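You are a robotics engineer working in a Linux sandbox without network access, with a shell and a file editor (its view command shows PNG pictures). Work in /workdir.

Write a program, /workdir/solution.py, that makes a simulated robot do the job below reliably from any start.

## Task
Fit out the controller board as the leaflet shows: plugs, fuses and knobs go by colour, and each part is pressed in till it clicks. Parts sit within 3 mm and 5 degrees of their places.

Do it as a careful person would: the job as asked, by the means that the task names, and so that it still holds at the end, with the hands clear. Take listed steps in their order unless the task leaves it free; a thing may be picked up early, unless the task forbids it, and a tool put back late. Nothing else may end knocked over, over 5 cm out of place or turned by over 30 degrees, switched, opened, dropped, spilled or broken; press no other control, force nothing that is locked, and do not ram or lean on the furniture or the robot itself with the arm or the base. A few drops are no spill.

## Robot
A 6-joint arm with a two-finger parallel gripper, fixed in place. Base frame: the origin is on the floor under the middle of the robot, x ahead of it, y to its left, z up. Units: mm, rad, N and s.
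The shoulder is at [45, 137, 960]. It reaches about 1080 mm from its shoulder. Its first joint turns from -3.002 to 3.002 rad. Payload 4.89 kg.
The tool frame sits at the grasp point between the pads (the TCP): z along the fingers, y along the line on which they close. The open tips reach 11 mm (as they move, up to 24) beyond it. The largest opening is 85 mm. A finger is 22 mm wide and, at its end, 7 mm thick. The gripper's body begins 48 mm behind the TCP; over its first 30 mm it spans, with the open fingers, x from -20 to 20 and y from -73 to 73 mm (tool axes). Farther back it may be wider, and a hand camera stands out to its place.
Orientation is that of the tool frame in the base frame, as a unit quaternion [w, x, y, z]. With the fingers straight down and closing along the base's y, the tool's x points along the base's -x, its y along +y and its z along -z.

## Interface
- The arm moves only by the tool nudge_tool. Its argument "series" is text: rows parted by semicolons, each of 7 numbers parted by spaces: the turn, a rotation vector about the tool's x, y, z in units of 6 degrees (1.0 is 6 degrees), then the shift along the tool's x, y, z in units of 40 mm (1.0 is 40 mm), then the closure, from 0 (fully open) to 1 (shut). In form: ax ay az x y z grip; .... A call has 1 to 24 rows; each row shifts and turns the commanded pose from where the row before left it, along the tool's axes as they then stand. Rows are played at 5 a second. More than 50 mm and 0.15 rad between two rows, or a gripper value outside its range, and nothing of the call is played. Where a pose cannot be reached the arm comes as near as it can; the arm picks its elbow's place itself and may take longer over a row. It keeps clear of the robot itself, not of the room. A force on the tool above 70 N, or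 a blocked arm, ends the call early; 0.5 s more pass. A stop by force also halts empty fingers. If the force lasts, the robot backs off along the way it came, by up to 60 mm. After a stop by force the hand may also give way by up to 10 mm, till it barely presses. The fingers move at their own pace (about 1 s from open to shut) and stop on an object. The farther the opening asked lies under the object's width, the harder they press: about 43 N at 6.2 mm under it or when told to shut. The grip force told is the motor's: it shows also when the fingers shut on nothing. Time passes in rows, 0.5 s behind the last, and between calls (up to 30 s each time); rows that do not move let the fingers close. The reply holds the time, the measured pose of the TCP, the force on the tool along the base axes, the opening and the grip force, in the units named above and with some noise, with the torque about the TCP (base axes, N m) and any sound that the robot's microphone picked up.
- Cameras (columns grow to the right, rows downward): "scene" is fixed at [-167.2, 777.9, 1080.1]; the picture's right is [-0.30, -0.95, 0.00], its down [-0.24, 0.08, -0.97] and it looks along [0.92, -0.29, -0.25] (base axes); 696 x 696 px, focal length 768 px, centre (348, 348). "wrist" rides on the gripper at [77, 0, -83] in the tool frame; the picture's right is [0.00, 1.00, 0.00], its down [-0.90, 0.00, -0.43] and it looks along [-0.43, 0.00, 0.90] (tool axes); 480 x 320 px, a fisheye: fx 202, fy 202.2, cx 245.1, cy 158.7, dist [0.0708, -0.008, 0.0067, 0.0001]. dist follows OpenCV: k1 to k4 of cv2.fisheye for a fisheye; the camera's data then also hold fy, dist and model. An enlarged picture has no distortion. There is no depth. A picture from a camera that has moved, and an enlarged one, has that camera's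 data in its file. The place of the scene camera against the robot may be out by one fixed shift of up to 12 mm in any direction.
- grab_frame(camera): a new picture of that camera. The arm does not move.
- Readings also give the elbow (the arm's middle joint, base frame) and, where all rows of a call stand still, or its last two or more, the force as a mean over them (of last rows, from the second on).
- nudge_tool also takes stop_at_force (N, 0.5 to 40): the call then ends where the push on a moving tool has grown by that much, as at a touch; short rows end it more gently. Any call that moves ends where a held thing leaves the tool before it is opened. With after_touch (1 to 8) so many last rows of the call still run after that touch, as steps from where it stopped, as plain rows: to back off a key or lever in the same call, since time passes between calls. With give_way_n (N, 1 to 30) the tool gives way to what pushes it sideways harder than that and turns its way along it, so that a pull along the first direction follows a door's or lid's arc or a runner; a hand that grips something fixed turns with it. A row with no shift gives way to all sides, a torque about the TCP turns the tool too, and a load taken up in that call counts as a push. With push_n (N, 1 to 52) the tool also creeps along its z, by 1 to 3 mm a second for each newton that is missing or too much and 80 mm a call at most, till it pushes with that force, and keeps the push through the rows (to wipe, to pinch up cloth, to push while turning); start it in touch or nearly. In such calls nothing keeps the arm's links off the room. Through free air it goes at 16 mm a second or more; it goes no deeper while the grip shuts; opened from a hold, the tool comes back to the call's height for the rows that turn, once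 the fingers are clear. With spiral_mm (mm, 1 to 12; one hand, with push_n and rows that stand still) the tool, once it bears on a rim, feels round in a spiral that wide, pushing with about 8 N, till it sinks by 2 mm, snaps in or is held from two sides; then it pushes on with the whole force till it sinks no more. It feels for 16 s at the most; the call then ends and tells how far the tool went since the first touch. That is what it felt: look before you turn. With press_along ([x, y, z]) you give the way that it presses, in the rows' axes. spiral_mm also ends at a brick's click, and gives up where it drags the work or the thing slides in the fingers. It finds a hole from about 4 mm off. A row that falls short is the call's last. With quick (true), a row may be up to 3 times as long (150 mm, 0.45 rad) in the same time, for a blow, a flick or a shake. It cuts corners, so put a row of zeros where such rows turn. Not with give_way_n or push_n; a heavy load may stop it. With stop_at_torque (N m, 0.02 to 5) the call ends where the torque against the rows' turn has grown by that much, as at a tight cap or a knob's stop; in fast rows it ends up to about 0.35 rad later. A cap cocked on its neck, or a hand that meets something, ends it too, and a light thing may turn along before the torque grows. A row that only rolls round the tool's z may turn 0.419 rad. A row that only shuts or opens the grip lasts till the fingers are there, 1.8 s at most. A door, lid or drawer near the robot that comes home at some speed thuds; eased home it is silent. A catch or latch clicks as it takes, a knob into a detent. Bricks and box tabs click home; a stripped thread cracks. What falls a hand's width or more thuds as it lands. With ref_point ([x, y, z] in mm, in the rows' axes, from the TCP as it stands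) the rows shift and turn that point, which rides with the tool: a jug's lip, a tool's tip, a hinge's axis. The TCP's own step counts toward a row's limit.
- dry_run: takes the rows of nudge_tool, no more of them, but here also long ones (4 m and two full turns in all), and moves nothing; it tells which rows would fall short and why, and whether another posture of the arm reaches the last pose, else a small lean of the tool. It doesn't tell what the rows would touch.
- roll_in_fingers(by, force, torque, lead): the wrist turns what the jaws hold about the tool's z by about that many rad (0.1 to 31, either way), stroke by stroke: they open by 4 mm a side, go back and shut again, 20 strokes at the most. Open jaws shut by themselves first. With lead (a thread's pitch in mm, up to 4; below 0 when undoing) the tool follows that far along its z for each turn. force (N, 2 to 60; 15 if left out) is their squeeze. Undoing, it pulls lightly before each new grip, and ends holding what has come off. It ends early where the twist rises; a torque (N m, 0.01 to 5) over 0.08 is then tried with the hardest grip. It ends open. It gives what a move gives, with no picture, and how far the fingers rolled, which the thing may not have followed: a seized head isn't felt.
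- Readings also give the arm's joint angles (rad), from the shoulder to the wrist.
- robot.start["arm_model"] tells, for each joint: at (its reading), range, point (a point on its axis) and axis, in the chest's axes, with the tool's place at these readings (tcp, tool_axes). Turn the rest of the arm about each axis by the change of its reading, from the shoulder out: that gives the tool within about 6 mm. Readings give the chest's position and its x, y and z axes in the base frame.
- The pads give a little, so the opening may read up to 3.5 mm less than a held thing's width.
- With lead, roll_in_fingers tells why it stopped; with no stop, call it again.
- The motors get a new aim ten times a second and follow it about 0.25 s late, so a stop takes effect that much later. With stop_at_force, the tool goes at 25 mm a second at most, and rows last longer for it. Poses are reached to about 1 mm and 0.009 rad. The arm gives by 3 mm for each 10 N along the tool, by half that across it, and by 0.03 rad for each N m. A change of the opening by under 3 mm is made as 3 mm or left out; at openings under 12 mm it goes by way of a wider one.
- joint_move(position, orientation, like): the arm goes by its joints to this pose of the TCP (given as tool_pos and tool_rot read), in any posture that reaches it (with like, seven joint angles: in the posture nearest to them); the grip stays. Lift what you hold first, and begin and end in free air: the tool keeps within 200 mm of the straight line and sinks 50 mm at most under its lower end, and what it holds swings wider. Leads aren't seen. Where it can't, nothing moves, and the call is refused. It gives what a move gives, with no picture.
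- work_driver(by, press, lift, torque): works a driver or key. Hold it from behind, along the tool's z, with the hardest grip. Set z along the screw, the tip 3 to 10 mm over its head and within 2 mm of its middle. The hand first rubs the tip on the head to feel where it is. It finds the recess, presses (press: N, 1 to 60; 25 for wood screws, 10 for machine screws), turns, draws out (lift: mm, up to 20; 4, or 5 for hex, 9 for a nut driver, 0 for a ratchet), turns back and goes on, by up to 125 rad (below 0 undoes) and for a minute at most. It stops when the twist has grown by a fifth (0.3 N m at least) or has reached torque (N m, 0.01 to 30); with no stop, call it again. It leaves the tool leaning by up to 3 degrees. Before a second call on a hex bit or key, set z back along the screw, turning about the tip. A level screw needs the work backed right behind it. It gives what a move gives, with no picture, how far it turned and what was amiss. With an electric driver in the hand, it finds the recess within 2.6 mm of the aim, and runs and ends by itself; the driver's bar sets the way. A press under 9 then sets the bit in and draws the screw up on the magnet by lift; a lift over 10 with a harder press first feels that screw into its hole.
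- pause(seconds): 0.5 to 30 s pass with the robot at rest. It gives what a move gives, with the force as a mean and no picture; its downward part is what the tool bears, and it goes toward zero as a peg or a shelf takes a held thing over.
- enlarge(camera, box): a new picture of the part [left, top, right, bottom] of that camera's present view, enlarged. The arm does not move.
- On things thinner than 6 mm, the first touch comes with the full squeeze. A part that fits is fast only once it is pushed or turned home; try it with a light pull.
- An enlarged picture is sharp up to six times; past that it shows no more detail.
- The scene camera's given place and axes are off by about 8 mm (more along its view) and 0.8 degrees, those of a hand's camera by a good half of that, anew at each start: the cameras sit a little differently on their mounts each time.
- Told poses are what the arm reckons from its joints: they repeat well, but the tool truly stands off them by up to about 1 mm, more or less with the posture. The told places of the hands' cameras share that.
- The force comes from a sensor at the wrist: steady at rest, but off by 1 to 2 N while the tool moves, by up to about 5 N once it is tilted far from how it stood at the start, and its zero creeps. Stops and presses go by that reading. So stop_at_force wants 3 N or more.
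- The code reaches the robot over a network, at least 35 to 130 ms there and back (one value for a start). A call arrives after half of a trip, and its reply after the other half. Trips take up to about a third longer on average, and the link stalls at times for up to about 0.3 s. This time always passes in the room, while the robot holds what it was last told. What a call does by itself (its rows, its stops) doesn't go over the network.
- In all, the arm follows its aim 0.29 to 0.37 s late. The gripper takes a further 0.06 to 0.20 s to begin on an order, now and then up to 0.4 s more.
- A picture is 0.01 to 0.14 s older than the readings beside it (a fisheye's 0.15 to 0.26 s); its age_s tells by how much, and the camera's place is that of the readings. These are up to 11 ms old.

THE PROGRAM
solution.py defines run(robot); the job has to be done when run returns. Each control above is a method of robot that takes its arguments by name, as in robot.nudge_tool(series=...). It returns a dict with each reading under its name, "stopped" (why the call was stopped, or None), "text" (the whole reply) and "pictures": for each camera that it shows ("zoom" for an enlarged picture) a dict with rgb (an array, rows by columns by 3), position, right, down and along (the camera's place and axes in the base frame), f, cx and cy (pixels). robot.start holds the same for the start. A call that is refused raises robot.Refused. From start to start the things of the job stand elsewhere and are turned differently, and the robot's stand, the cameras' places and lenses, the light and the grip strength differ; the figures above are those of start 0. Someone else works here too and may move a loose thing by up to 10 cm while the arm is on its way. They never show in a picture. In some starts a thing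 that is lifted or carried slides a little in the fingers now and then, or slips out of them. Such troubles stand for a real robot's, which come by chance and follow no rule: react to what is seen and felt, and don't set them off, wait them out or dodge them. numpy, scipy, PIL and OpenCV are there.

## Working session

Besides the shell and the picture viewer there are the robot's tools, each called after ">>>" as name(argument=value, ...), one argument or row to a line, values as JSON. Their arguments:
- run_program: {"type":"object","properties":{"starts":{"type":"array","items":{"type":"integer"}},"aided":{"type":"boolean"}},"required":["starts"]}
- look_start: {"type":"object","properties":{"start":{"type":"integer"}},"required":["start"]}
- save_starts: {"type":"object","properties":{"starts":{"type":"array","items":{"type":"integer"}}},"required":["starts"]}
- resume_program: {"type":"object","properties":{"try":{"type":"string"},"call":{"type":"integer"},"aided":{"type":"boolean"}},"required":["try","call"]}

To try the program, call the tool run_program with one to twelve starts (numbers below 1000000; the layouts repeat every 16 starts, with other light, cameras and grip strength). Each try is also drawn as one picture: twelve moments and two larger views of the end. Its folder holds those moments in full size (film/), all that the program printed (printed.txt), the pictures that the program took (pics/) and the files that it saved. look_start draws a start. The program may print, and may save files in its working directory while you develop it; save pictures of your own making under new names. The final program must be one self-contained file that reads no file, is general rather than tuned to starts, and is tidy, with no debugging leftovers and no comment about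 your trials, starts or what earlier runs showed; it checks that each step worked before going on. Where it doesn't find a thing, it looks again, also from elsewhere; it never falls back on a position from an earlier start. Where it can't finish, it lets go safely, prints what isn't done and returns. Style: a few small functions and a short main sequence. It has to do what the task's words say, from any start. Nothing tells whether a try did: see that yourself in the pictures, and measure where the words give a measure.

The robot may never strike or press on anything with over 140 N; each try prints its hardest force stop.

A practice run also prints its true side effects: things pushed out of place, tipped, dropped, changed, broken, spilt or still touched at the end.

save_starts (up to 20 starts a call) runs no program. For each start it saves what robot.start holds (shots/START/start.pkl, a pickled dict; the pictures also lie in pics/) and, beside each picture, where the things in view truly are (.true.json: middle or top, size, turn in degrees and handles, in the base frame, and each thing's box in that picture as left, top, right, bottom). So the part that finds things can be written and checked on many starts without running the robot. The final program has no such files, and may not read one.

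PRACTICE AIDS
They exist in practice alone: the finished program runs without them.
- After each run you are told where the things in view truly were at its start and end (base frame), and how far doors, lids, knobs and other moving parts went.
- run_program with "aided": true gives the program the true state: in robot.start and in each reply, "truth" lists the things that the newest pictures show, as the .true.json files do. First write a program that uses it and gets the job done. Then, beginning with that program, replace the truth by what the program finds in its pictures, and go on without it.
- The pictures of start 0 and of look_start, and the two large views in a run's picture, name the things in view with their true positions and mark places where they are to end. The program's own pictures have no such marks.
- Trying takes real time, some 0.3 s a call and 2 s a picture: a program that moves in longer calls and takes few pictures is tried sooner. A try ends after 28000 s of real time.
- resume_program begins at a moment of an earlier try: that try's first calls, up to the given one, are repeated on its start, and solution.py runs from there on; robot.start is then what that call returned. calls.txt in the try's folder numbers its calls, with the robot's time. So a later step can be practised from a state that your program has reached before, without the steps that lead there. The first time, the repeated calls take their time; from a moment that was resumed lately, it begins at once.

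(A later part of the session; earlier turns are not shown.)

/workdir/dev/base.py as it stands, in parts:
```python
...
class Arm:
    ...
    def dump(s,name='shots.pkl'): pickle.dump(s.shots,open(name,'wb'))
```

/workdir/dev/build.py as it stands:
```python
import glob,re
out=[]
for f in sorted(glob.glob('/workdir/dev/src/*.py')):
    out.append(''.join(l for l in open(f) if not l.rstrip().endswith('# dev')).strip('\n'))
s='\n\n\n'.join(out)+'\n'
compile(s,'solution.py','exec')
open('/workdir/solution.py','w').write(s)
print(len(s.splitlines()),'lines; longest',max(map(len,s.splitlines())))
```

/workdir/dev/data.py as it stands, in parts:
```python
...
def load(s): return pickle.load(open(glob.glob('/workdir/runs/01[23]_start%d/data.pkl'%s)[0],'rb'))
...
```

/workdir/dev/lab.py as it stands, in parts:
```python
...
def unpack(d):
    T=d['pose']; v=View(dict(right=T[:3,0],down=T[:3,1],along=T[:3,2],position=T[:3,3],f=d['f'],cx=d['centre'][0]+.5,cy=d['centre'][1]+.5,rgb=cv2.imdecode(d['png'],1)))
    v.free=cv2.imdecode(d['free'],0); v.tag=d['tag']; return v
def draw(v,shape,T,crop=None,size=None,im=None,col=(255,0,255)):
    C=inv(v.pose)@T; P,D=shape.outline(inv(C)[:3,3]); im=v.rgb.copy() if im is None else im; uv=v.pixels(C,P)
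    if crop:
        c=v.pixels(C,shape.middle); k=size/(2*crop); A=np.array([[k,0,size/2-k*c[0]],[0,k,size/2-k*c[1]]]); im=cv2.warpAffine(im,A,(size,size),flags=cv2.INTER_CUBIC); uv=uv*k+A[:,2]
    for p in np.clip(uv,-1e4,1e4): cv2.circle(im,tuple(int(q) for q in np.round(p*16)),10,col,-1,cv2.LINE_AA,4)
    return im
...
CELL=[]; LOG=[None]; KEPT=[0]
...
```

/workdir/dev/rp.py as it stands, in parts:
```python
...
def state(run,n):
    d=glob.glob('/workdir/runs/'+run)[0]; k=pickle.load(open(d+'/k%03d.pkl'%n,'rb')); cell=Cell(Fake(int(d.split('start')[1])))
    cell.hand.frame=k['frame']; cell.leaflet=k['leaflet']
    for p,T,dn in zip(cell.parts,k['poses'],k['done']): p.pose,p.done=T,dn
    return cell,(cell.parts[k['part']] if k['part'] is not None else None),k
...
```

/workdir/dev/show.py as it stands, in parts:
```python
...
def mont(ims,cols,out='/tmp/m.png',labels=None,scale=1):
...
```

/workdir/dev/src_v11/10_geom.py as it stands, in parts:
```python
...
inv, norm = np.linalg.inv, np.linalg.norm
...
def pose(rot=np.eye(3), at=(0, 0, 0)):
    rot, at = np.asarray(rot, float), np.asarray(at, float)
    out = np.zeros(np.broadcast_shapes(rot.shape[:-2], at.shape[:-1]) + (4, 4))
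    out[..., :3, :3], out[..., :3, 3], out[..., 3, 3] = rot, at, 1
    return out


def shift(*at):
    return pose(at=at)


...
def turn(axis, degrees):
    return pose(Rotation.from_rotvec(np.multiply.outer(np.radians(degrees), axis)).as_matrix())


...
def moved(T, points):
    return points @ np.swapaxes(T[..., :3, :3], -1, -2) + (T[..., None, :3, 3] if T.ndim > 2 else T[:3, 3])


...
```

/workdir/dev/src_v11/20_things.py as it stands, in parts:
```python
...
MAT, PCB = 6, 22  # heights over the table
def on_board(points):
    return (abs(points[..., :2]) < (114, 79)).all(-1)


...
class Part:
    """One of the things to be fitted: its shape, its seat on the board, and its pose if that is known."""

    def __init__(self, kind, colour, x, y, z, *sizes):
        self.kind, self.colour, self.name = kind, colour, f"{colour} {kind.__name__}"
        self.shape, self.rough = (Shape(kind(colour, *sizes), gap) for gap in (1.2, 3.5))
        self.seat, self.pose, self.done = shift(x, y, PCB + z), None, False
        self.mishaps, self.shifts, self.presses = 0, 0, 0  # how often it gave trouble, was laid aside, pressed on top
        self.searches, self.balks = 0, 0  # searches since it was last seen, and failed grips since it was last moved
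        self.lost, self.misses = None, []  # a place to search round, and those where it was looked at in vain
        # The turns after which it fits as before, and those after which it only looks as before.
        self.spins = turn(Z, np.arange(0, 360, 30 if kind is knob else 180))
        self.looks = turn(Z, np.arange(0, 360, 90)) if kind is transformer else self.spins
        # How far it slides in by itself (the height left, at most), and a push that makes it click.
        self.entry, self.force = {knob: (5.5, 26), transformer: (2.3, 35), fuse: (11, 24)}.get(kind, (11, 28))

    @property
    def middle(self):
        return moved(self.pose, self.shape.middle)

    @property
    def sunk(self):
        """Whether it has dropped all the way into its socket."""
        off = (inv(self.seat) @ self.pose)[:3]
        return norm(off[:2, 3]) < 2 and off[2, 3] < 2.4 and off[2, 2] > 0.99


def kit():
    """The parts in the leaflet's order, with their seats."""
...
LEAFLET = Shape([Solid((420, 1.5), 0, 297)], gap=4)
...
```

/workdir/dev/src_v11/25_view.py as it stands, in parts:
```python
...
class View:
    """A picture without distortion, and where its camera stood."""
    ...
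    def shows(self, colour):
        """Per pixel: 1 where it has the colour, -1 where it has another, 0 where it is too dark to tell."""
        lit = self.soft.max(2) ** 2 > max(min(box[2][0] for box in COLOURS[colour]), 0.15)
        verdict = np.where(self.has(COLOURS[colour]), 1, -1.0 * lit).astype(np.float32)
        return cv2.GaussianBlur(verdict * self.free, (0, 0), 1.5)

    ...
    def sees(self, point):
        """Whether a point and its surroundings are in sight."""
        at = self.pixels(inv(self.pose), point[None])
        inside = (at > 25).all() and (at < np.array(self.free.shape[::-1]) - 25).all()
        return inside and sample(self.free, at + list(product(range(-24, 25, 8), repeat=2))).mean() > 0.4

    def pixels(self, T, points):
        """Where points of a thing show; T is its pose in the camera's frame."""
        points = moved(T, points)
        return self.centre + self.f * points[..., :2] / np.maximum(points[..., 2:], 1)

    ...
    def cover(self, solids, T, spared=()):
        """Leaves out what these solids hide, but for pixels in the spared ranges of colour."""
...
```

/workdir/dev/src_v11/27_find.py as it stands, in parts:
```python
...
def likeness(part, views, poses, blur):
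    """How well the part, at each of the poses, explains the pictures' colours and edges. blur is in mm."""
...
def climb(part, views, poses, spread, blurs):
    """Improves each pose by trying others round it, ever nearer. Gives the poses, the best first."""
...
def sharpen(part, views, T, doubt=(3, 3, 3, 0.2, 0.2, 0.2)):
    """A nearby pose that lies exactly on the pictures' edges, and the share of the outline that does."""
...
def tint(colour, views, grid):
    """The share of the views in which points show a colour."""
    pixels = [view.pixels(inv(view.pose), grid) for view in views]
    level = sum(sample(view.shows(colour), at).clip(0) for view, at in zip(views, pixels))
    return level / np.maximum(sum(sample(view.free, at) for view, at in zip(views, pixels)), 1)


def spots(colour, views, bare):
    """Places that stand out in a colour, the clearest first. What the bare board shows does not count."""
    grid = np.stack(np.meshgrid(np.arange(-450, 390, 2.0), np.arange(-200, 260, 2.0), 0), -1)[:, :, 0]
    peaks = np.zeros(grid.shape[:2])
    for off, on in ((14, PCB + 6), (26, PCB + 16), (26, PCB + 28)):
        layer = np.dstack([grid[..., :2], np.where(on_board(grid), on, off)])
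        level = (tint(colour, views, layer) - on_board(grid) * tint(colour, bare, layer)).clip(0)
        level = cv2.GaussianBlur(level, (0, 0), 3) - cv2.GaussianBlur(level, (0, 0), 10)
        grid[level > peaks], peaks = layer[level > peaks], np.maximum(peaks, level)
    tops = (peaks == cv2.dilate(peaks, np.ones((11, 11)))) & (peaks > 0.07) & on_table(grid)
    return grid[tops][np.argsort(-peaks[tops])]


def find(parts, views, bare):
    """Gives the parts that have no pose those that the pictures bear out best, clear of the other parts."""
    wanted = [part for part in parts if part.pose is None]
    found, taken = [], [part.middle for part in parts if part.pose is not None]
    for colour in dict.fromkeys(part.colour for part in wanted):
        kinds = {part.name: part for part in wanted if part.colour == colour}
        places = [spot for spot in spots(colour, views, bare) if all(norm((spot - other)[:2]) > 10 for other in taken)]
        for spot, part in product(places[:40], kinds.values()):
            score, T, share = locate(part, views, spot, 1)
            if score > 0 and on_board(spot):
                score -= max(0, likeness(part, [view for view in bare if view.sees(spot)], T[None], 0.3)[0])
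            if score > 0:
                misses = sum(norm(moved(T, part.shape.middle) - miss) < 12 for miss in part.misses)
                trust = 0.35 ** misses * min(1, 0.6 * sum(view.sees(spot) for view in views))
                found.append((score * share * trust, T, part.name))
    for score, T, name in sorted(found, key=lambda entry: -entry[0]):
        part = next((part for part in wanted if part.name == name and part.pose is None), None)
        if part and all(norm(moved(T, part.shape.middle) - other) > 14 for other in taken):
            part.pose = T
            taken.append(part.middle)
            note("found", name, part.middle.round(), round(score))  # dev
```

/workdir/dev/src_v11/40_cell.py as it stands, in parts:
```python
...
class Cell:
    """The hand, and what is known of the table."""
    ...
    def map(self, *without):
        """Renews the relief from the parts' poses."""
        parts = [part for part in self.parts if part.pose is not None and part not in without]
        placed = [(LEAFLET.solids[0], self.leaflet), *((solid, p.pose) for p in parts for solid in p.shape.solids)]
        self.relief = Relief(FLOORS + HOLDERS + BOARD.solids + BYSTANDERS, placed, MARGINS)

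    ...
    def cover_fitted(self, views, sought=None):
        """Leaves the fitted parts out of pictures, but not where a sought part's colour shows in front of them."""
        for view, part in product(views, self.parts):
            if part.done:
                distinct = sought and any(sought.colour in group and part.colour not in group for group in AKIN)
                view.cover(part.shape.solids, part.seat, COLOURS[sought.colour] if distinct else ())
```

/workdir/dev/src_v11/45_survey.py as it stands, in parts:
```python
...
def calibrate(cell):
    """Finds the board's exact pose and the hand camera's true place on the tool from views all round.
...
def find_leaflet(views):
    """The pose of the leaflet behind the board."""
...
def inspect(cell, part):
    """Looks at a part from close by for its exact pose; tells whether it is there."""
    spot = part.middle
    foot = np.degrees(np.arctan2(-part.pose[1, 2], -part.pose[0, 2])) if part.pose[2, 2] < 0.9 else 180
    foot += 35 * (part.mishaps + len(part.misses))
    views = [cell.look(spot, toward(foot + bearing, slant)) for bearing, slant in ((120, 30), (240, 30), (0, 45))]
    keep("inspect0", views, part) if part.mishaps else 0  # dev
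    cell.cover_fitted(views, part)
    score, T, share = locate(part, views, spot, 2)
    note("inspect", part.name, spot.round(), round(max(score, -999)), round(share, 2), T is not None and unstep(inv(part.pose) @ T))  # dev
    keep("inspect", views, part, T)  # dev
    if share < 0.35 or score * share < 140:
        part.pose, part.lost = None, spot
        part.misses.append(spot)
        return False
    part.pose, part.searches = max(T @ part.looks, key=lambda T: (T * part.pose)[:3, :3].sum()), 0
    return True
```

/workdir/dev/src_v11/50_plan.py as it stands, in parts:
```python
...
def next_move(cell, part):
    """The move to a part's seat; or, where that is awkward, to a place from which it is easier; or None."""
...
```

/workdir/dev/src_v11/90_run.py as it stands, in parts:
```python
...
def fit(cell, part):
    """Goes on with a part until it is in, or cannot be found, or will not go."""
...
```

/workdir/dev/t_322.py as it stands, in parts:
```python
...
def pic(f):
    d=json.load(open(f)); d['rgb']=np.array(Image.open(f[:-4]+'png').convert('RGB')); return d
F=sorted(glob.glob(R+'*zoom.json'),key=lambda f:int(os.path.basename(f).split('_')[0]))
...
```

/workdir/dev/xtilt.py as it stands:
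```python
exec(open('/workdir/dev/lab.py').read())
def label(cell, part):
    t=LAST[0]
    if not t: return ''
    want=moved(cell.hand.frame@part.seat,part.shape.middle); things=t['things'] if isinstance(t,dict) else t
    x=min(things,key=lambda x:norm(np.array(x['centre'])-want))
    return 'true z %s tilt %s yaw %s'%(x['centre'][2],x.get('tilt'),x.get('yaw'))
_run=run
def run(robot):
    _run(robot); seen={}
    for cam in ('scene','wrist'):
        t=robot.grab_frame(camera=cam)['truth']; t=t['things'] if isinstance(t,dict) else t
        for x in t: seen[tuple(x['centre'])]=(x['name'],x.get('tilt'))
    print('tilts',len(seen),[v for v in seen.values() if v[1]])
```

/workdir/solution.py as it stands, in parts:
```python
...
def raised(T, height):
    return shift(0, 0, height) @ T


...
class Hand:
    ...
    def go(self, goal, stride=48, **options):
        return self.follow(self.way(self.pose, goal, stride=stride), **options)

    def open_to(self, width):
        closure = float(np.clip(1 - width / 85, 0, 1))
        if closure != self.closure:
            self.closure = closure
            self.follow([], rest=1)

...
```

View /tmp/m.png

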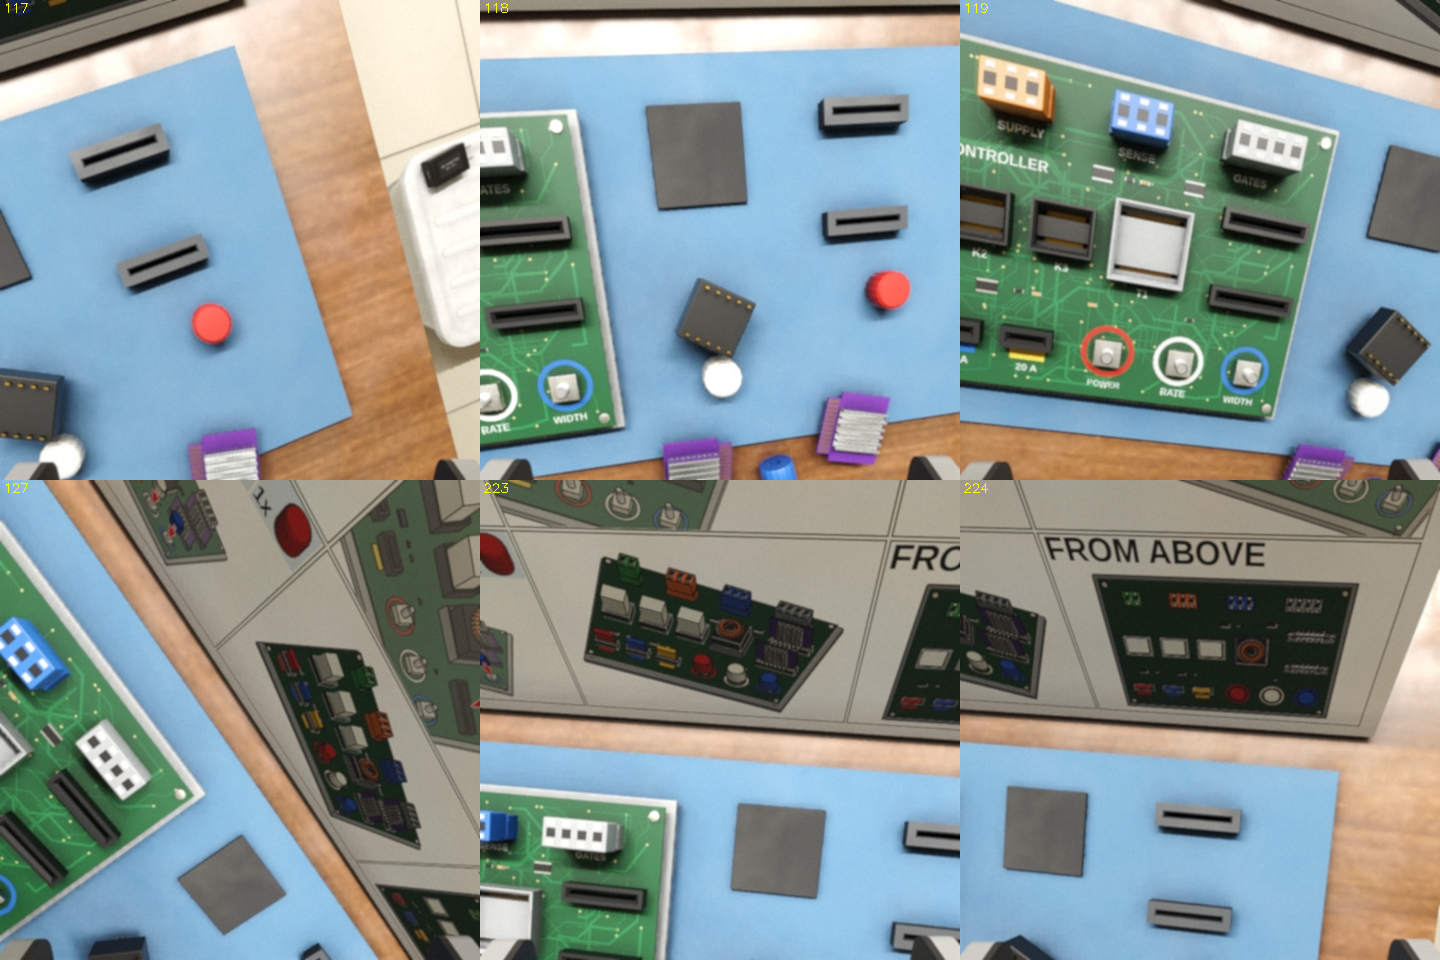

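```bash
cd /workdir/dev; python3 - <<'E'
p='src/20_things.py'; s=open(p).read()
s=s.replace('''    @property
    def sunk(self):''','''    @property
    def clues(self):
        """The colours by which it is looked for. A transformer that has fallen on its head hides its coil."""
        return (self.colour, "black") if self.kind is transformer and self.searches else (self.colour,)

    @property
    def sunk(self):''')
open(p,'w').write(s)
p='src/27_find.py'; s=open(p).read()
s=s.replace('''    for colour in dict.fromkeys(part.colour for part in wanted):
        kinds = {part.name: part for part in wanted if part.colour == colour}
''','''    for colour in dict.fromkeys(colour for part in wanted for colour in part.clues):
        kinds = {part.name: part for part in wanted if colour in part.clues}
''')
open(p,'w').write(s)
E
cat > t_up.py <<'E'
import os; __name__='x'
exec(open('t_322.py').read())
class Fake:
    def __init__(s,n): s.start=pickle.load(open('/workdir/shots/%d/start.pkl'%(n%16),'rb'))
cell=Cell(Fake(322))
if not os.path.exists('/tmp/cal322.pkl'):
    cell.hand.frame=shift(582,405,750)@turn(Z,-45); it=iter(F[1:9])
    cell.hand.frame=shift(*(np.array([563,506,0])-moved(turn(Z,-45),np.array([-80,55,0])))[:2],750)@turn(Z,-45)
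    cell.look=lambda *a:View(pic(next(it)),inv(cell.hand.frame)); print(calibrate(cell),cell.hand.frame[:3,3])
    pickle.dump((cell.hand.frame,cell.hand.camera_error),open('/tmp/cal322.pkl','wb'))
frame,err=pickle.load(open('/tmp/cal322.pkl','rb')); cell.hand.frame=frame
def V(i): return View(pic(F[i]),inv(frame),err)
fs=[json.load(open(f))['f'] for f in F]
runs=[];cur=[]
for i,f in enumerate(fs[:330]):
    if 450<f<560: cur.append(i)
    elif cur: runs.append((cur[0],cur[-1])); cur=[]
print(runs,moved(inv(frame),np.array([680,278,770.])))
a,b=runs[0]; bare=[V(i) for i in range(a,b+1)]; leaf=find_leaflet(bare)
for v in bare: v.cover(LEAFLET.solids,leaf)
true=[[469,568,764],[333,489,758],[366,675,758],[681,172,763],[607,229,760],[380,522,767],[412,530,759],[313,570,759],[751,212,764],[658,255,764],[632,188,760]]
def note(*a): print(*a)
for spec in sys.argv[1:]:
    a,b=map(int,spec.split('-')); views=[V(i) for i in range(a,b+1)]
    cell.parts=kit()
    for p in cell.parts[:4]: p.pose,p.done=p.seat,True
    for p,t in zip(cell.parts[5:],true): p.pose=shift(*moved(inv(frame),np.array(t,float))-p.shape.middle)
    part=cell.parts[4]; part.searches=part.mishaps=1
    for v in views: v.cover(LEAFLET.solids,leaf)
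    cell.cover_fitted(views,part)
    _loc=locate
    def locate(part,views,spot,least,_l=_loc):
        r=_l(part,views,spot,least)
        if r[1] is not None and r[0]*r[2]>100: print('   ',spot,round(r[0]),round(r[2],2),round(r[0]*r[2]),'up %.2f'%r[1][2,2],moved(r[1],part.shape.middle))
        return r
    t=time.time(); find(cell.parts,views,bare); locate=_loc; print(spec,'%.0fs'%(time.time()-t),part.pose is not None and part.pose[:3,2],flush=True)
E
export OMP_NUM_THREADS=1 OPENBLAS_NUM_THREADS=1; python3 t_up.py; ls x*.py; cat xpull.py 2>/dev/null | head -30
```

```text
True [577.99 410.2  750.07]
[(9, 32), (64, 70), (75, 324)] [165.56 -21.71  19.93]
xbase.py
xdrop.py
xlean.py
xproud.py
xpull.py
xtilt.py
xupset.py
exec(open('/workdir/dev/lab.py').read())
def run(robot):
    now=robot.start
    s,green=(271,(634,577)) if now['time_s']<1500 else (259,(705,506))
    class P:
        start=pickle.load(open('/workdir/shots/%d/start.pkl'%s,'rb'))
        def __getattr__(_,k): return getattr(robot,k)
    cell=Cell(P()); h=cell.hand; h.reading=now
    F=turn(Z,-45); o=np.r_[green,0]-moved(F,np.array([-80,55,0.])); o[2]=750; h.frame=shift(*o)@F
    for p in cell.parts: p.pose,p.done=p.seat,True
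    cell.map(); print('calibrated',calibrate(cell))
    for p in cell.parts[5:8]: print(p.seat[0,3],'height',see_height(cell,p))
    t=LAST[0]; t=t['things'] if isinstance(t,dict) else t
    print([{k:v for k,v in x.items() if k!='box'} for x in t if 'relay' in x['name']])
    for p in (cell.parts[6],cell.parts[5],cell.parts[7]):
        h.open_to(26)
        poses=raised(p.seat,14+tip(17))@turn(Z,(0,180))@DOWN
        cell.travel(raised(T,25) for T in poses)
        h.go(raised(h.pose,-25),stride=3,stop_at_force=5); h.open_to(0); z=h.pose[2,3]; out=[]
        f0=robot.pause(seconds=0.6)['wrist_force'][2]
        for i in range(9):
            h.go(raised(h.pose,1.5),stride=1,rest=3); out.append((round(float(h.pose[2,3]-z),1),round(h.reading['wrist_force'][2]-f0,1),h.reading.get('heard','')))
        print('pull',p.seat[0,3],'w',h.width,out)
        h.go(raised(h.pose,z-h.pose[2,3]),stride=1.5,stop_at_force=10); let_go(cell)
```

```bash
cd /workdir/dev; export OMP_NUM_THREADS=1 OPENBLAS_NUM_THREADS=1; (python3 t_up.py 75-82 > /tmp/u1.txt 2>&1 & python3 t_up.py 83-106 > /tmp/u2.txt 2>&1; wait); cat /tmp/u1.txt /tmp/u2.txt; sed -n '225,245p' ../runs/032_start322/calls.txt | tr '\n' ';'
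```

```text
[(9, 32), (64, 70), (75, 324)] [165.56 -21.71  19.93]
    [-248.   -2.   26.] 986 0.56 554 up -0.10 [-236.83  -11.84   24.71]
    [162.  54.  26.] 758 0.63 478 up 0.22 [153.78  40.43  26.79]
    [-150.   -4.   14.] 554 0.57 314 up -0.10 [-154.88  -11.62   21.94]
    [242.  62.  14.] 230 0.57 130 up 0.42 [245.71  49.33  28.95]
    [68. 40. 28.] 401 0.65 262 up -0.33 [73.7  36.62 45.28]
    [248.  10.  26.] 251 0.64 161 up 0.24 [244.69  -0.11  33.09]
    [90. 14. 50.] 686 0.51 347 up -0.21 [83.26 22.87 50.29]
    [ 0. -6. 50.] 635 0.74 468 up -0.17 [-9.37 -1.9  52.01]
    [ 76. -32.  50.] 314 0.51 160 up -0.01 [82.91 -9.79 47.64]
    [ 20. -14.  28.] 214 0.59 126 up -0.17 [ 4.77 -2.11 52.31]
    [ 132. -140.   14.] 406 0.86 348 up -0.13 [ 142.72 -120.36   15.74]
    [-84.  -6.  50.] 629 0.6 380 up -0.15 [-81.08  -0.76  47.53]
    [-44. -14.  38.] 467 0.69 322 up -0.15 [-43.69  -6.12  47.64]
    [-56.  -6.  50.] 648 0.83 539 up -0.16 [-52.5   -1.77  51.06]
found copper transformer [154.  40.  27.] 478
75-82 47s [-0.98 -0.02  0.22]
[(9, 32), (64, 70), (75, 324)] [165.56 -21.71  19.93]
    [-284.    2.   14.] 440 0.42 183 up -0.03 [-279.18   11.83   25.37]
    [-150.    2.   14.] 463 0.4 185 up -0.02 [-152.39   11.65   25.71]
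    [176.  64.  14.] 416 0.31 130 up 0.19 [177.25  59.26  24.7 ]
    [90. -6. 50.] 207 0.5 104 up -0.03 [ 87.28 -16.52  51.68]
    [-36.  16.  50.] 398 0.51 202 up -0.14 [-44.06   7.7   49.84]
    [-82.  24.  50.] 240 0.48 116 up 0.03 [-78.17   6.22  48.53]
    [50. -2. 38.] 180 0.6 109 up 0.14 [32.03  5.2  49.85]
found copper transformer [-152.   12.   26.] 185
83-106 69s [-0.    1.   -0.02]
225 476.0 s nudge_tool;226 477.2 s nudge_tool;227 479.1 s nudge_tool;228 480.6 s nudge_tool;229 481.7 s nudge_tool;230 483.5 s nudge_tool;231 486.1 s nudge_tool;232 486.2 s enlarge;233 488.7 s nudge_tool;234 488.8 s enlarge;235 491.1 s nudge_tool;236 491.1 s enlarge;237 493.6 s nudge_tool;238 493.7 s enlarge;239 496.0 s nudge_tool;240 496.0 s enlarge;241 498.3 s nudge_tool;242 498.4 s enlarge;243 500.9 s nudge_tool;244 500.9 s enlarge;245 503.5 s nudge_tool;
```

```bash
cd /workdir/dev; cat > t_up2.py <<'E'
import sys; A=sys.argv[1:]; sys.argv=sys.argv[:1]
exec(open('t_up.py').read())
part=cell.parts[4]; part.searches=part.mishaps=1
HEAD=np.array([turn(Z,y)@turn(X,180) for y in range(0,90,10)])
for spec in A:
    a,b=map(int,spec.split('-')); views=[V(i) for i in range(a,b+1)]
    for v in views: v.cover(LEAFLET.solids,leaf)
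    S=spots('black',views,bare); print(spec,len(S),[tuple(s.astype(int)) for s in S if norm(s[:2]-(165,-22))<25],[i for i,s in enumerate(S) if norm(s[:2]-(165,-22))<25])
    c=np.array([165.5,-21.7,20.2]); W=[v for v in views if v.sees(c)]; print('views',len(W))
    P=shift(*c)@HEAD@shift(*-part.shape.middle); L=likeness(part,W,P,1); print(L.round())
    T,sh=sharpen(part,W,P[L.argmax()]); print(moved(T,part.shape.middle),T[:3,2],sh,likeness(part,W,T[None],0.3))
    r=locate(part,W,c,1); print('locate',round(r[0]),r[2],r[1][:3,2],moved(r[1],part.shape.middle))
    ims=[draw(v,part.shape,T,70,250) for v in W]+[cv2.resize(cv2.getRectSubPix(((v.shows('black')+1)*127).astype(np.uint8),(140,140),tuple(map(float,v.pixels(inv(v.pose),c[None])[0]))),(250,250)) for v in W]
    mont(ims,len(W))
E
export OMP_NUM_THREADS=1 OPENBLAS_NUM_THREADS=1; python3 t_up2.py 75-82 83-106
```

```text
[(9, 32), (64, 70), (75, 324)] [165.56 -21.71  19.93]
75-82 38 [(np.int64(160), np.int64(-30), np.int64(14))] [2]
views 3
[-718. -816. -833. -660. -543. -411. -392. -401. -543.]
[163.12 -22.7   20.47] [ 0.   -0.01 -1.  ] 0.87716657 [53.25]
locate 101 0.47746253 [ 0.85 -0.51 -0.14] [166.81 -27.97  18.87]
83-106 37 [(np.int64(160), np.int64(-34), np.int64(14))] [5]
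views 3
[-704. -821. -794. -677. -507. -384. -454. -377. -542.]
[163.07 -22.76  20.86] [-0.01 -0.02 -1.  ] 0.8941738 [-49.33]
locate 213 0.50779647 [ 0.81 -0.48 -0.33] [166.98 -23.89  21.08]
```

View /tmp/m.png

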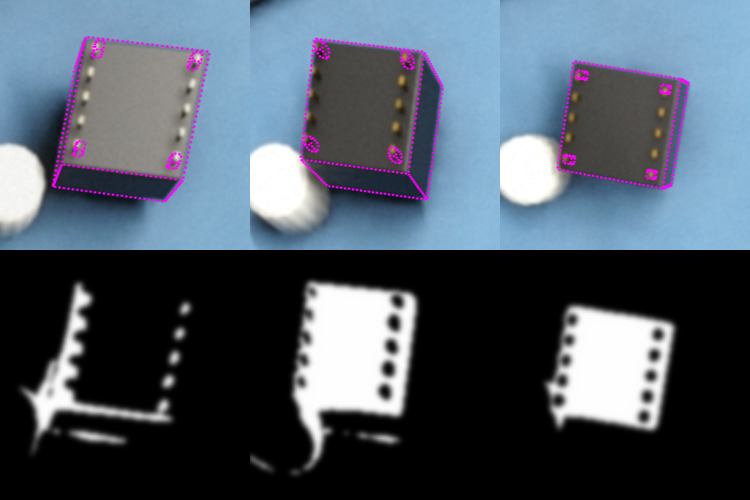

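```bash
cd /workdir/dev; python3 - <<'E'
p='src/27_find.py'; s=open(p).read()
s=s.replace('''def spots(colour''','''def upturned(part, views, spot, least):
    """As locate, for a transformer on its head: two views must bear out its outline clearly, with no coil on top."""
    views = [view for view in views if view.sees(spot)]
    if len(views) < max(least, 2):
        return -np.inf, None, 0
    heights = part.shape.size[2] + np.array((PCB, PCB + 9) if on_board(spot) else (1, MAT))
    places = pose(at=list(product(*spot[:2, None] + np.arange(-12, 13, 4), heights)))
    poses = (places[:, None] @ turn(Z, np.arange(0, 90, 15)) @ turn(X, 180)).reshape(-1, 4, 4)
    poses = poses[np.argsort(-likeness(part, views, poses, 2))[:8]]
    poses = climb(part, views, poses, np.array([2, 2, 1, 0, 0, 0.12]), (1.5, 1.5, 1, 1))
    T, share = max((sharpen(part, views, T) for T in poses[:4]), key=lambda fit: fit[1])
    coil = tint(part.colour, views, moved(T, 9 * turn(Z, np.arange(0, 360, 30))[:, :3, 0])).mean()
    note("upturned", spot, len(views), round(share, 2), round(coil, 2), round(T[2, 2], 2), moved(T, part.shape.middle))  # dev
    return 500 if share > 0.72 and coil < 0.2 and T[2, 2] < -0.9 else -np.inf, T, share


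def spots(colour''')
s=s.replace("            score, T, share = locate(part, views, spot, 1)\n","            score, T, share = (locate if colour == part.colour else upturned)(part, views, spot, 1)\n")
open(p,'w').write(s)
p='src/45_survey.py'; s=open(p).read()
s=s.replace("    score, T, share = locate(part, views, spot, 2)\n","    on_its_head = part.kind is transformer and part.pose[2, 2] < -0.8\n    score, T, share = (upturned if on_its_head else locate)(part, views, spot, 2)\n")
open(p,'w').write(s)
s=open('t_up.py').read().replace("def note(*a): print(*a)","def note(*a):\n    if a[0]!='upturned' or a[3]>0.55: print(*a)")
open('t_up.py','w').write(s)
E
export OMP_NUM_THREADS=1 OPENBLAS_NUM_THREADS=1; (python3 t_up.py 75-82 83-106 107-114 > /tmp/u1.txt 2>&1 & python3 t_up.py 115-138 139-146 163-186 > /tmp/u2.txt 2>&1; wait); cat /tmp/u1.txt /tmp/u2.txt
```

```text
[(9, 32), (64, 70), (75, 324)] [165.56 -21.71  19.93]
upturned [162.  54.  26.] 2 0.58 0.0 -0.93 [161.22  43.24  23.86]
upturned [160. -30.  14.] 3 0.88 0.0 -1.0 [163.09 -22.71  20.54]
upturned [ 0. -6. 50.] 2 0.62 0.0 -0.99 [-9.65  1.08 47.55]
upturned [ 20. -14.  28.] 3 0.57 0.0 -0.98 [22.8   2.67 42.77]
found copper transformer [163. -23.  21.] 440
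75-82 10s [ 0.   -0.01 -1.  ]
upturned [160. -34.  14.] 4 0.91 0.0 -1.0 [163.01 -22.71  20.7 ]
upturned [50. -2. 38.] 2 0.87 0.0 -1.0 [31.51  9.34 41.93]
found copper transformer [163. -23.  21.] 454
83-106 20s [-0.01 -0.02 -1.  ]
upturned [160. -36.  14.] 2 0.85 0.0 -1.0 [162.8  -22.87  20.74]
upturned [-88. -78.  38.] 2 0.57 0.0 -0.97 [-81.59 -71.24  52.02]
upturned [-58. -52.  38.] 2 0.66 0.0 -0.99 [-50.04 -69.67  37.47]
found copper transformer [163. -23.  21.] 424
107-114 6s [-0.   -0.01 -1.  ]
[(9, 32), (64, 70), (75, 324)] [165.56 -21.71  19.93]
upturned [164. -32.  14.] 5 0.79 0.0 -1.0 [163.03 -23.01  20.26]
upturned [-104.  -42.   38.] 3 0.56 0.0 -0.98 [-90.96 -51.88  43.71]
found copper transformer [163. -23.  20.] 396
115-138 19s [ 0.01 -0.02 -1.  ]
upturned [164. -24.  26.] 2 0.92 0.0 -1.0 [162.88 -22.85  21.29]
upturned [ 4. -4. 50.] 2 0.63 0.0 -0.98 [-8.06  1.94 47.31]
upturned [ 74. -18.  50.] 2 0.57 0.0 -0.99 [85.68 -3.86 51.59]
upturned [-86. -46.  50.] 2 0.58 0.03 -0.99 [-79.37 -58.21  43.81]
upturned [-28.  -4.  50.] 2 0.58 0.0 -0.97 [-16.37   1.1   42.84]
upturned [-84.  -8.  50.] 2 0.56 0.0 -0.99 [-82.62   1.67  39.85]
upturned [ 28. -18.  50.] 2 0.64 0.0 -0.98 [21.73  0.07 51.83]
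found copper transformer [163. -23.  21.] 460
139-146 9s [-0.01 -0.03 -1.  ]
upturned [160. -34.  14.] 4 0.84 0.0 -1.0 [163.01 -23.02  20.1 ]
upturned [70. 42. 28.] 2 0.66 0.0 -1.0 [69.69 50.36 48.85]
upturned [-82.  24.  50.] 2 0.6 0.01 -0.99 [-77.77  12.12  48.59]
upturned [ 252. -108.   26.] 2 0.64 0.0 -0.97 [ 240.15 -102.66   16.59]
upturned [ -26. -186.   14.] 2 0.65 0.0 -0.96 [ -12.38 -208.61   23.65]
found copper transformer [163. -23.  20.] 421
163-186 20s [ 0.   -0.01 -1.  ]
```

```bash
cd /workdir/dev; python3 - <<'E'
p='src/27_find.py'; s=open(p).read()
s=s.replace('''    coil = tint(part.colour, views, moved(T, 9 * turn(Z, np.arange(0, 360, 30))[:, :3, 0])).mean()
''','''    top = moved(T, 9 * turn(Z, np.arange(0, 360, 30))[:, :3, 0])
    coil, dark = (tint(colour, views, top).mean() for colour in (part.colour, "black"))
''')
s=s.replace("round(coil, 2), round(T","round(coil, 2), round(dark, 2), round(T")
s=s.replace("share > 0.72 and coil < 0.2 and T[2, 2] < -0.9","share > 0.72 and dark > 0.2 > coil and T[2, 2] < -0.9")
s=s.replace('''"""As locate, for a transformer on its head: two views must bear out its outline clearly, with no coil on top."""''','''"""As locate, for a transformer on its head: two views must bear out its outline clearly, and a dark top."""''')
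open(p,'w').write(s)
E
cat > t_up3.py <<'E'
exec(open('data.py').read())
part=kit()[4]; part.searches=1; N=[0]
def note(*a):
    N[0]+=1
    if a[0]=='upturned' and a[3]>0.68: print('   ',*a)
for run in sorted(glob.glob('/workdir/runs/031_*'))[int(sys.argv[1])::2]:
    k=pickle.load(open(run+'/k001.pkl','rb')); V=[unpack(d) for d in k['views']]; leaf=find_leaflet(V)
    for v in V: v.cover(LEAFLET.solids,leaf)
    ok=[s for s in spots('black',V,V)[:40] if upturned(part,V,s,1)[0]>0]
    print(run[-3:],N[0],'accepted',ok,flush=True)
E
cat > t_up4.py <<'E'
exec(open('rp.py').read().split("if __name__")[0])
cell,p,k=state('031_start306',2); part=cell.parts[4]
for q in cell.parts[:4]: q.pose,q.done=q.seat,True
for at in ((163,-23,20.3),(150,-110,14.3),(165,55,23.3),(-150,-120,14.3),(280,-30,20.3)):
  for yaw in (-27,10,45):
    part.pose=shift(*at)@turn(Z,yaw)@turn(X,180)@shift(*-part.shape.middle); t=time.time(); out=[]
    for _ in range(3):
        m=next_move(cell,part)
        if m is None: out.append(None); break
        out.append((round(float(m.cost),2),bool(m.fits),m.goal[2,2].round(1))); part.pose=m.goal
        if m.fits: break
    print(at,yaw,out,'%.0fs'%(time.time()-t),flush=True)
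E
export OMP_NUM_THREADS=1 OPENBLAS_NUM_THREADS=1; ( (python3 t_up3.py 0;  python3 t_up.py 83-106 139-146) > /tmp/u1.txt 2>&1 & (python3 t_up3.py 1; timeout 100 python3 t_up4.py) > /tmp/u2.txt 2>&1; wait); cat /tmp/u1.txt /tmp/u2.txt
```

```text
    upturned [162.   4.  14.] 3 0.91 0.17 0.0 -1.0 [164.17  14.72  16.14]
300 15 accepted []
    upturned [326.  74.  14.] 3 0.85 0.14 0.0 -1.0 [339.34  81.04  11.99]
302 32 accepted []
    upturned [  62. -106.   14.] 4 0.83 0.48 0.0 -1.0 [  57.48 -118.1    11.87]
304 50 accepted []
306 64 accepted []
    upturned [148. -10.  14.] 4 0.9 0.24 0.0 -1.0 [148.05   2.15  16.63]
308 78 accepted []
    upturned [154.  44.  14.] 4 0.83 0.19 0.0 -1.0 [177.26  54.82  19.9 ]
310 92 accepted []
[(9, 32), (64, 70), (75, 324)] [165.56 -21.71  19.93]
upturned [160. -34.  14.] 4 0.91 0.0 0.63 -1.0 [163.01 -22.72  20.71]
upturned [50. -2. 38.] 2 0.87 0.0 0.0 -1.0 [31.51  9.34 41.93]
found copper transformer [163. -23.  21.] 454
83-106 19s [-0.01 -0.02 -1.  ]
upturned [164. -24.  26.] 2 0.92 0.0 0.9 -1.0 [162.88 -22.84  21.26]
upturned [ 4. -4. 50.] 2 0.63 0.0 0.36 -0.98 [-8.02  1.93 47.33]
upturned [ 74. -18.  50.] 2 0.63 0.0 0.07 -0.99 [91.86 -3.67 51.21]
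upturned [-86. -46.  50.] 2 0.56 0.01 0.12 -0.99 [-72.14 -59.25  48.78]
upturned [-28.  -4.  50.] 2 0.58 0.0 0.7 -0.97 [-16.36   1.11  42.8 ]
upturned [-52.  -8.  50.] 2 0.6 0.0 0.24 -0.98 [-48.83   3.04  41.1 ]
upturned [ 28. -18.  50.] 2 0.63 0.0 0.25 -0.98 [22.29  0.04 52.08]
found copper transformer [163. -23.  21.] 459
139-146 8s [-0.01 -0.03 -1.  ]
    upturned [312. -24.  14.] 4 0.92 0.28 0.0 -0.97 [318.56 -15.3   13.61]
    upturned [312.  -8.  14.] 4 0.92 0.28 0.0 -0.97 [318.56 -15.3   13.63]
    upturned [-80. 178.  14.] 2 0.78 0.0 0.0 -0.96 [-51.74 158.43  22.74]
301 17 accepted []
    upturned [312.  36.  14.] 3 0.81 0.13 0.0 -1.0 [310.23  51.52  16.77]
303 37 accepted []
    upturned [320.  76.  14.] 4 0.9 0.31 0.0 -0.98 [328.98  79.8   13.17]
    upturned [ 272. -116.   14.] 2 0.78 0.0 0.25 -0.93 [ 276.17 -121.58   12.31]
305 55 accepted [array([ 272., -116.,   14.])]
    upturned [186. -24.  14.] 3 0.93 0.24 0.0 -1.0 [183.37 -11.69  16.81]
307 71 accepted []
    upturned [314. -96.  14.] 3 0.86 0.01 0.0 -0.98 [ 317.92 -104.86   13.92]
309 88 accepted []
    upturned [196.  90.  14.] 5 0.84 0.25 0.0 -0.99 [201.36  78.8   17.76]
311 107 accepted []
(163, -23, 20.3) -27 [(0.17, False, np.float64(0.0)), (0.33, True, np.float64(1.0))] 1s
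(163, -23, 20.3) 10 [(0.29, False, np.float64(0.0)), (0.24, True, np.float64(1.0))] 1s
(163, -23, 20.3) 45 [(0.28, False, np.float64(0.0)), (0.24, True, np.float64(1.0))] 1s
(150, -110, 14.3) -27 [(0.61, False, np.float64(0.0)), (0.33, True, np.float64(1.0))] 1s
(150, -110, 14.3) 10 [(0.4, False, np.float64(0.0)), (0.24, True, np.float64(1.0))] 1s
(150, -110, 14.3) 45 [(0.27, False, np.float64(0.0)), (0.33, True, np.float64(1.0))] 1s
(165, 55, 23.3) -27 [(0.17, False, np.float64(0.0)), (0.35, True, np.float64(1.0))] 1s
(165, 55, 23.3) 10 [(0.3, False, np.float64(0.0)), (0.24, True, np.float64(1.0))] 1s
(165, 55, 23.3) 45 [(0.25, False, np.float64(0.0)), (0.24, True, np.float64(1.0))] 1s
(-150, -120, 14.3) -27 [(0.31, False, np.float64(0.0)), (0.24, True, np.float64(1.0))] 1s
(-150, -120, 14.3) 10 [(0.23, False, np.float64(0.0)), (0.33, True, np.float64(1.0))] 1s
(-150, -120, 14.3) 45 [(0.24, False, np.float64(0.0)), (0.24, True, np.float64(1.0))] 1s
(280, -30, 20.3) -27 [(0.3, False, np.float64(0.0)), (0.25, True, np.float64(1.0))] 1s
(280, -30, 20.3) 10 [(0.16, False, np.float64(0.0)), (0.25, True, np.float64(1.0))] 1s
(280, -30, 20.3) 45 [(0.18, False, np.float64(0.0)), (0.25, True, np.float64(1.0))] 1s
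```

```bash
cd /workdir/dev; sed -i 's/share > 0.72 and dark > 0.2 > coil and T\[2, 2\] < -0.9 else/share > 0.72 and dark > 0.3 and coil < 0.2 and T[2, 2] < -0.95 else/' src/27_find.py; grep -n "return 500" src/27_find.py
cat > xhead.py <<'E'
exec(open('/workdir/dev/xtilt.py').read())
def run(robot):
    now=robot.start
    class P:
        start=pickle.load(open('/workdir/shots/322/start.pkl','rb'))
        def __getattr__(_,k): return getattr(robot,k)
    cell=Cell(P()); CELL.append(cell); h=cell.hand; h.reading=now; h.closure=0.5
    h.go(raised(h.pose,100)); h.open_to(85)
    for p in cell.parts[:4]: p.pose,p.done=p.seat,True
    fit(cell,cell.parts[4]); print('done',cell.parts[4].done,cell.surveys)
    h.go(raised(h.pose,80))
E
echo "exec(open('/workdir/dev/xhead.py').read())" > ../solution.py; sed -n '220,232p' ../runs/032_start322/calls.txt | tr '\n' ';'
```

```text
128:    return 500 if share > 0.72 and dark > 0.3 and coil < 0.2 and T[2, 2] < -0.95 else -np.inf, T, share
220 467.6 s nudge_tool;221 470.6 s nudge_tool;222 470.7 s enlarge;223 472.6 s nudge_tool;224 474.7 s nudge_tool;225 476.0 s nudge_tool;226 477.2 s nudge_tool;227 479.1 s nudge_tool;228 480.6 s nudge_tool;229 481.7 s nudge_tool;230 483.5 s nudge_tool;231 486.1 s nudge_tool;232 486.2 s enlarge;
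```

>>> save_starts(
  starts=[322],
)

```text
shots/322: start.pkl, pics/000_scene.true.json, pics/000_wrist.true.json
```

>>> resume_program(
  try="032_start322",
  call=230,
  aided=true,
)

```text
start 322: the program ran to its end; ended at 833 s after 179 calls; force stops 0; side effects: none; picture: runs/034_start322/film.png
truly, at the start (base frame, mm): green terminal plug middle [478.0, 767.0, 757.0], turned -78.0 degrees; orange terminal plug middle [494.0, 643.0, 762.0], turned 83.0 degrees; blue terminal plug middle [536.0, 672.0, 757.0], turned -71.0 degrees; grey terminal plug middle [519.0, 559.0, 768.0], turned -45.0 degrees; white relay middle [469.0, 568.0, 764.0], turned -122.0 degrees; white relay middle [333.0, 489.0, 758.0], turned 66.0 degrees; white relay middle [366.0, 675.0, 758.0], turned 0.0 degrees; red fuse middle [380.0, 522.0, 767.0], turned -45.0 degrees; blue fuse middle [412.0, 530.0, 759.0], turned 20.0 degrees; yellow fuse middle [313.0, 570.0, 759.0], turned 123.0 degrees; plug-in transformer middle [711.0, 309.0, 772.0], turned -49.0 degrees; purple driver card middle [681.0, 172.0, 763.0], turned 30.0 degrees; purple driver card middle [607.0, 229.0, 760.0], turned -138.0 degrees; red knob middle [751.0, 212.0, 764.0], turned -72.0 degrees; white knob middle [658.0, 255.0, 764.0], turned -45.0 degrees; blue knob middle [632.0, 188.0, 760.0], turned -34.0 degrees
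truly, at the end (base frame, mm): green terminal plug middle [562.0, 505.0, 784.0], turned 135.0 degrees; orange terminal plug middle [595.0, 473.0, 784.0], turned 135.0 degrees; blue terminal plug middle [630.0, 438.0, 784.0], turned 135.0 degrees; grey terminal plug middle [669.0, 399.0, 784.0], turned -45.0 degrees; white relay middle [470.0, 568.0, 764.0], turned -122.0 degrees; white relay middle [333.0, 489.0, 758.0], turned 66.0 degrees; white relay middle [366.0, 675.0, 758.0], turned 0.0 degrees; red fuse middle [381.0, 522.0, 767.0], turned -45.0 degrees; blue fuse middle [412.0, 530.0, 759.0], turned 20.0 degrees; yellow fuse middle [313.0, 570.0, 759.0], turned 123.0 degrees; plug-in transformer middle [603.0, 395.0, 787.0], turned 135.0 degrees; purple driver card middle [681.0, 172.0, 763.0], turned 30.0 degrees; purple driver card middle [607.0, 229.0, 760.0], turned -137.0 degrees; red knob middle [751.0, 212.0, 764.0], turned -72.0 degrees; white knob middle [657.0, 254.0, 764.0], turned -45.0 degrees; blue knob middle [632.0, 188.0, 760.0], turned -34.0 degrees
done True 2
```

```bash
cd /workdir; python3 dev/build.py; grep -v "       \. " runs/034_start322/log.txt | grep -v "keep\|upturned.* 0\.[0-6][0-9]* 0\." | cut -c1-170 | head -70
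```

```text
1457 lines; longest 120
 517.9 calibrate [0.78 7.49 8.16] [3.17 7.34 4.77] 0.7739336 [578.04 410.56 750.19]
 517.9 calibrate [-0.02  0.03  0.01] [0.15 0.08 0.07] 0.77321136 [578.04 410.56 750.19]
 517.9 calibrate [-0. -0.  0.] [-0.01  0.    0.01] 0.7736127 [578.04 410.56 750.19]
 588.0 leaflet [(0.52, 96), (0.57, 99), (0.55, 105), (0.55, 111), (0.59, 115), (0.61, 117), (0.78, 125), (0.63, 127), (0.71, 136)]
 588.0 found purple card [239. -97.  13.] 1784
 588.0 found purple card [ 147. -109.   10.] 1298
 588.0 found white relay [-231. -119.    9.] 1001
 588.0 found white relay [-189.   33.   15.] 990
 588.0 found white relay [-338.   36.    9.] 957
 588.0 found red knob [261. -19.  15.] 748
 588.0 found white knob [165. -55.  15.] 573
 588.0 found blue knob [ 194. -120.   11.] 518
 588.0 found yellow fuse [-301.  -75.   10.] 506
 588.0 found blue fuse [-203.  -34.    8.] 451
 588.0 found copper transformer [163. -23.  21.] 421
 588.0 found red fuse [-220.  -62.   17.] 372
 633.7 inspect copper transformer [163. -23.  21.] -999 0.56 [-0.2   0.35 -0.23  0.04  0.02  0.01]
 698.1 still white relay 3 0.8563627 1040.455078125
 698.1 still white relay 4 0.90866834 965.7657470703125
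 698.1 still white relay 3 0.82848275 982.8294067382812
 698.1 still purple card 4 0.8511824 1839.13330078125
 698.1 still purple card 3 0.86071813 1519.7320556640625
 698.1 still red fuse 4 0.87973917 392.97119140625
 698.1 still blue fuse 5 0.71259606 489.76763916015625
 698.1 still yellow fuse 3 0.7985309 493.6378173828125
 698.1 still red knob 2 0.6957416 999.9105834960938
 698.1 still white knob 3 0.5815964 919.3038940429688
 698.1 still blue knob 3 0.81965923 672.6549682617188
 698.1 found copper transformer [163. -23.  21.] 147
 724.9 inspect copper transformer [163. -23.  21.] 500 0.74 [-0.51  0.25  0.38 -0.01  0.03 -0.  ]
 724.9 move copper transformer (0.31, False, 30, array([152.,   6.,  22.]), [59, 30], -0.5)
 732.5 before 0.88 [ 0.08  0.37 -0.86]
 737.9 gripped 30.0 [-0.42  0.2  -0.9   0.    0.    0.  ]
 752.8 clear 70.41294290927064
 767.7 inspect copper transformer [152.  -8.  22.] 646 0.69 [ 0.32 -0.85  0.69 -0.   -0.01  0.01]
 767.7 move copper transformer (0.24, True, 30, array([27.,  6., 23.]), [50, 40], 0.6)
 778.8 before 0.62 [-0.71  0.53 -0.04]
 784.3 gripped 30.0 [-0.23  0.1   0.22  0.   -0.   -0.  ]
 789.7 in hand [0.59] [-0.64  0.32  0.02 -0.01 -0.01 -0.01]
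 789.7 board 0.8 [0.01 0.48 0.04]
 793.2 touch [0.42 0.23 5.59]
 799.1 felt [-0.07  1.01  4.39]
 806.5 in hand [0.79] [0.58 0.24 0.22 0.01 0.   0.03]
 806.5 board 0.74 [0.72 0.05 0.02]
 810.1 touch [-0.21  0.31  5.13]
 816.0 felt [0.01 0.09 1.83]
 822.4 pressed [ 0.86  0.66 -2.77] 1
 826.0 clear 69.95788913160732
 831.4 height copper transformer 0.76 [-0.06  0.06  0.1 ] lean 0.5 true z 787.0 tilt 0 yaw 135.0
```

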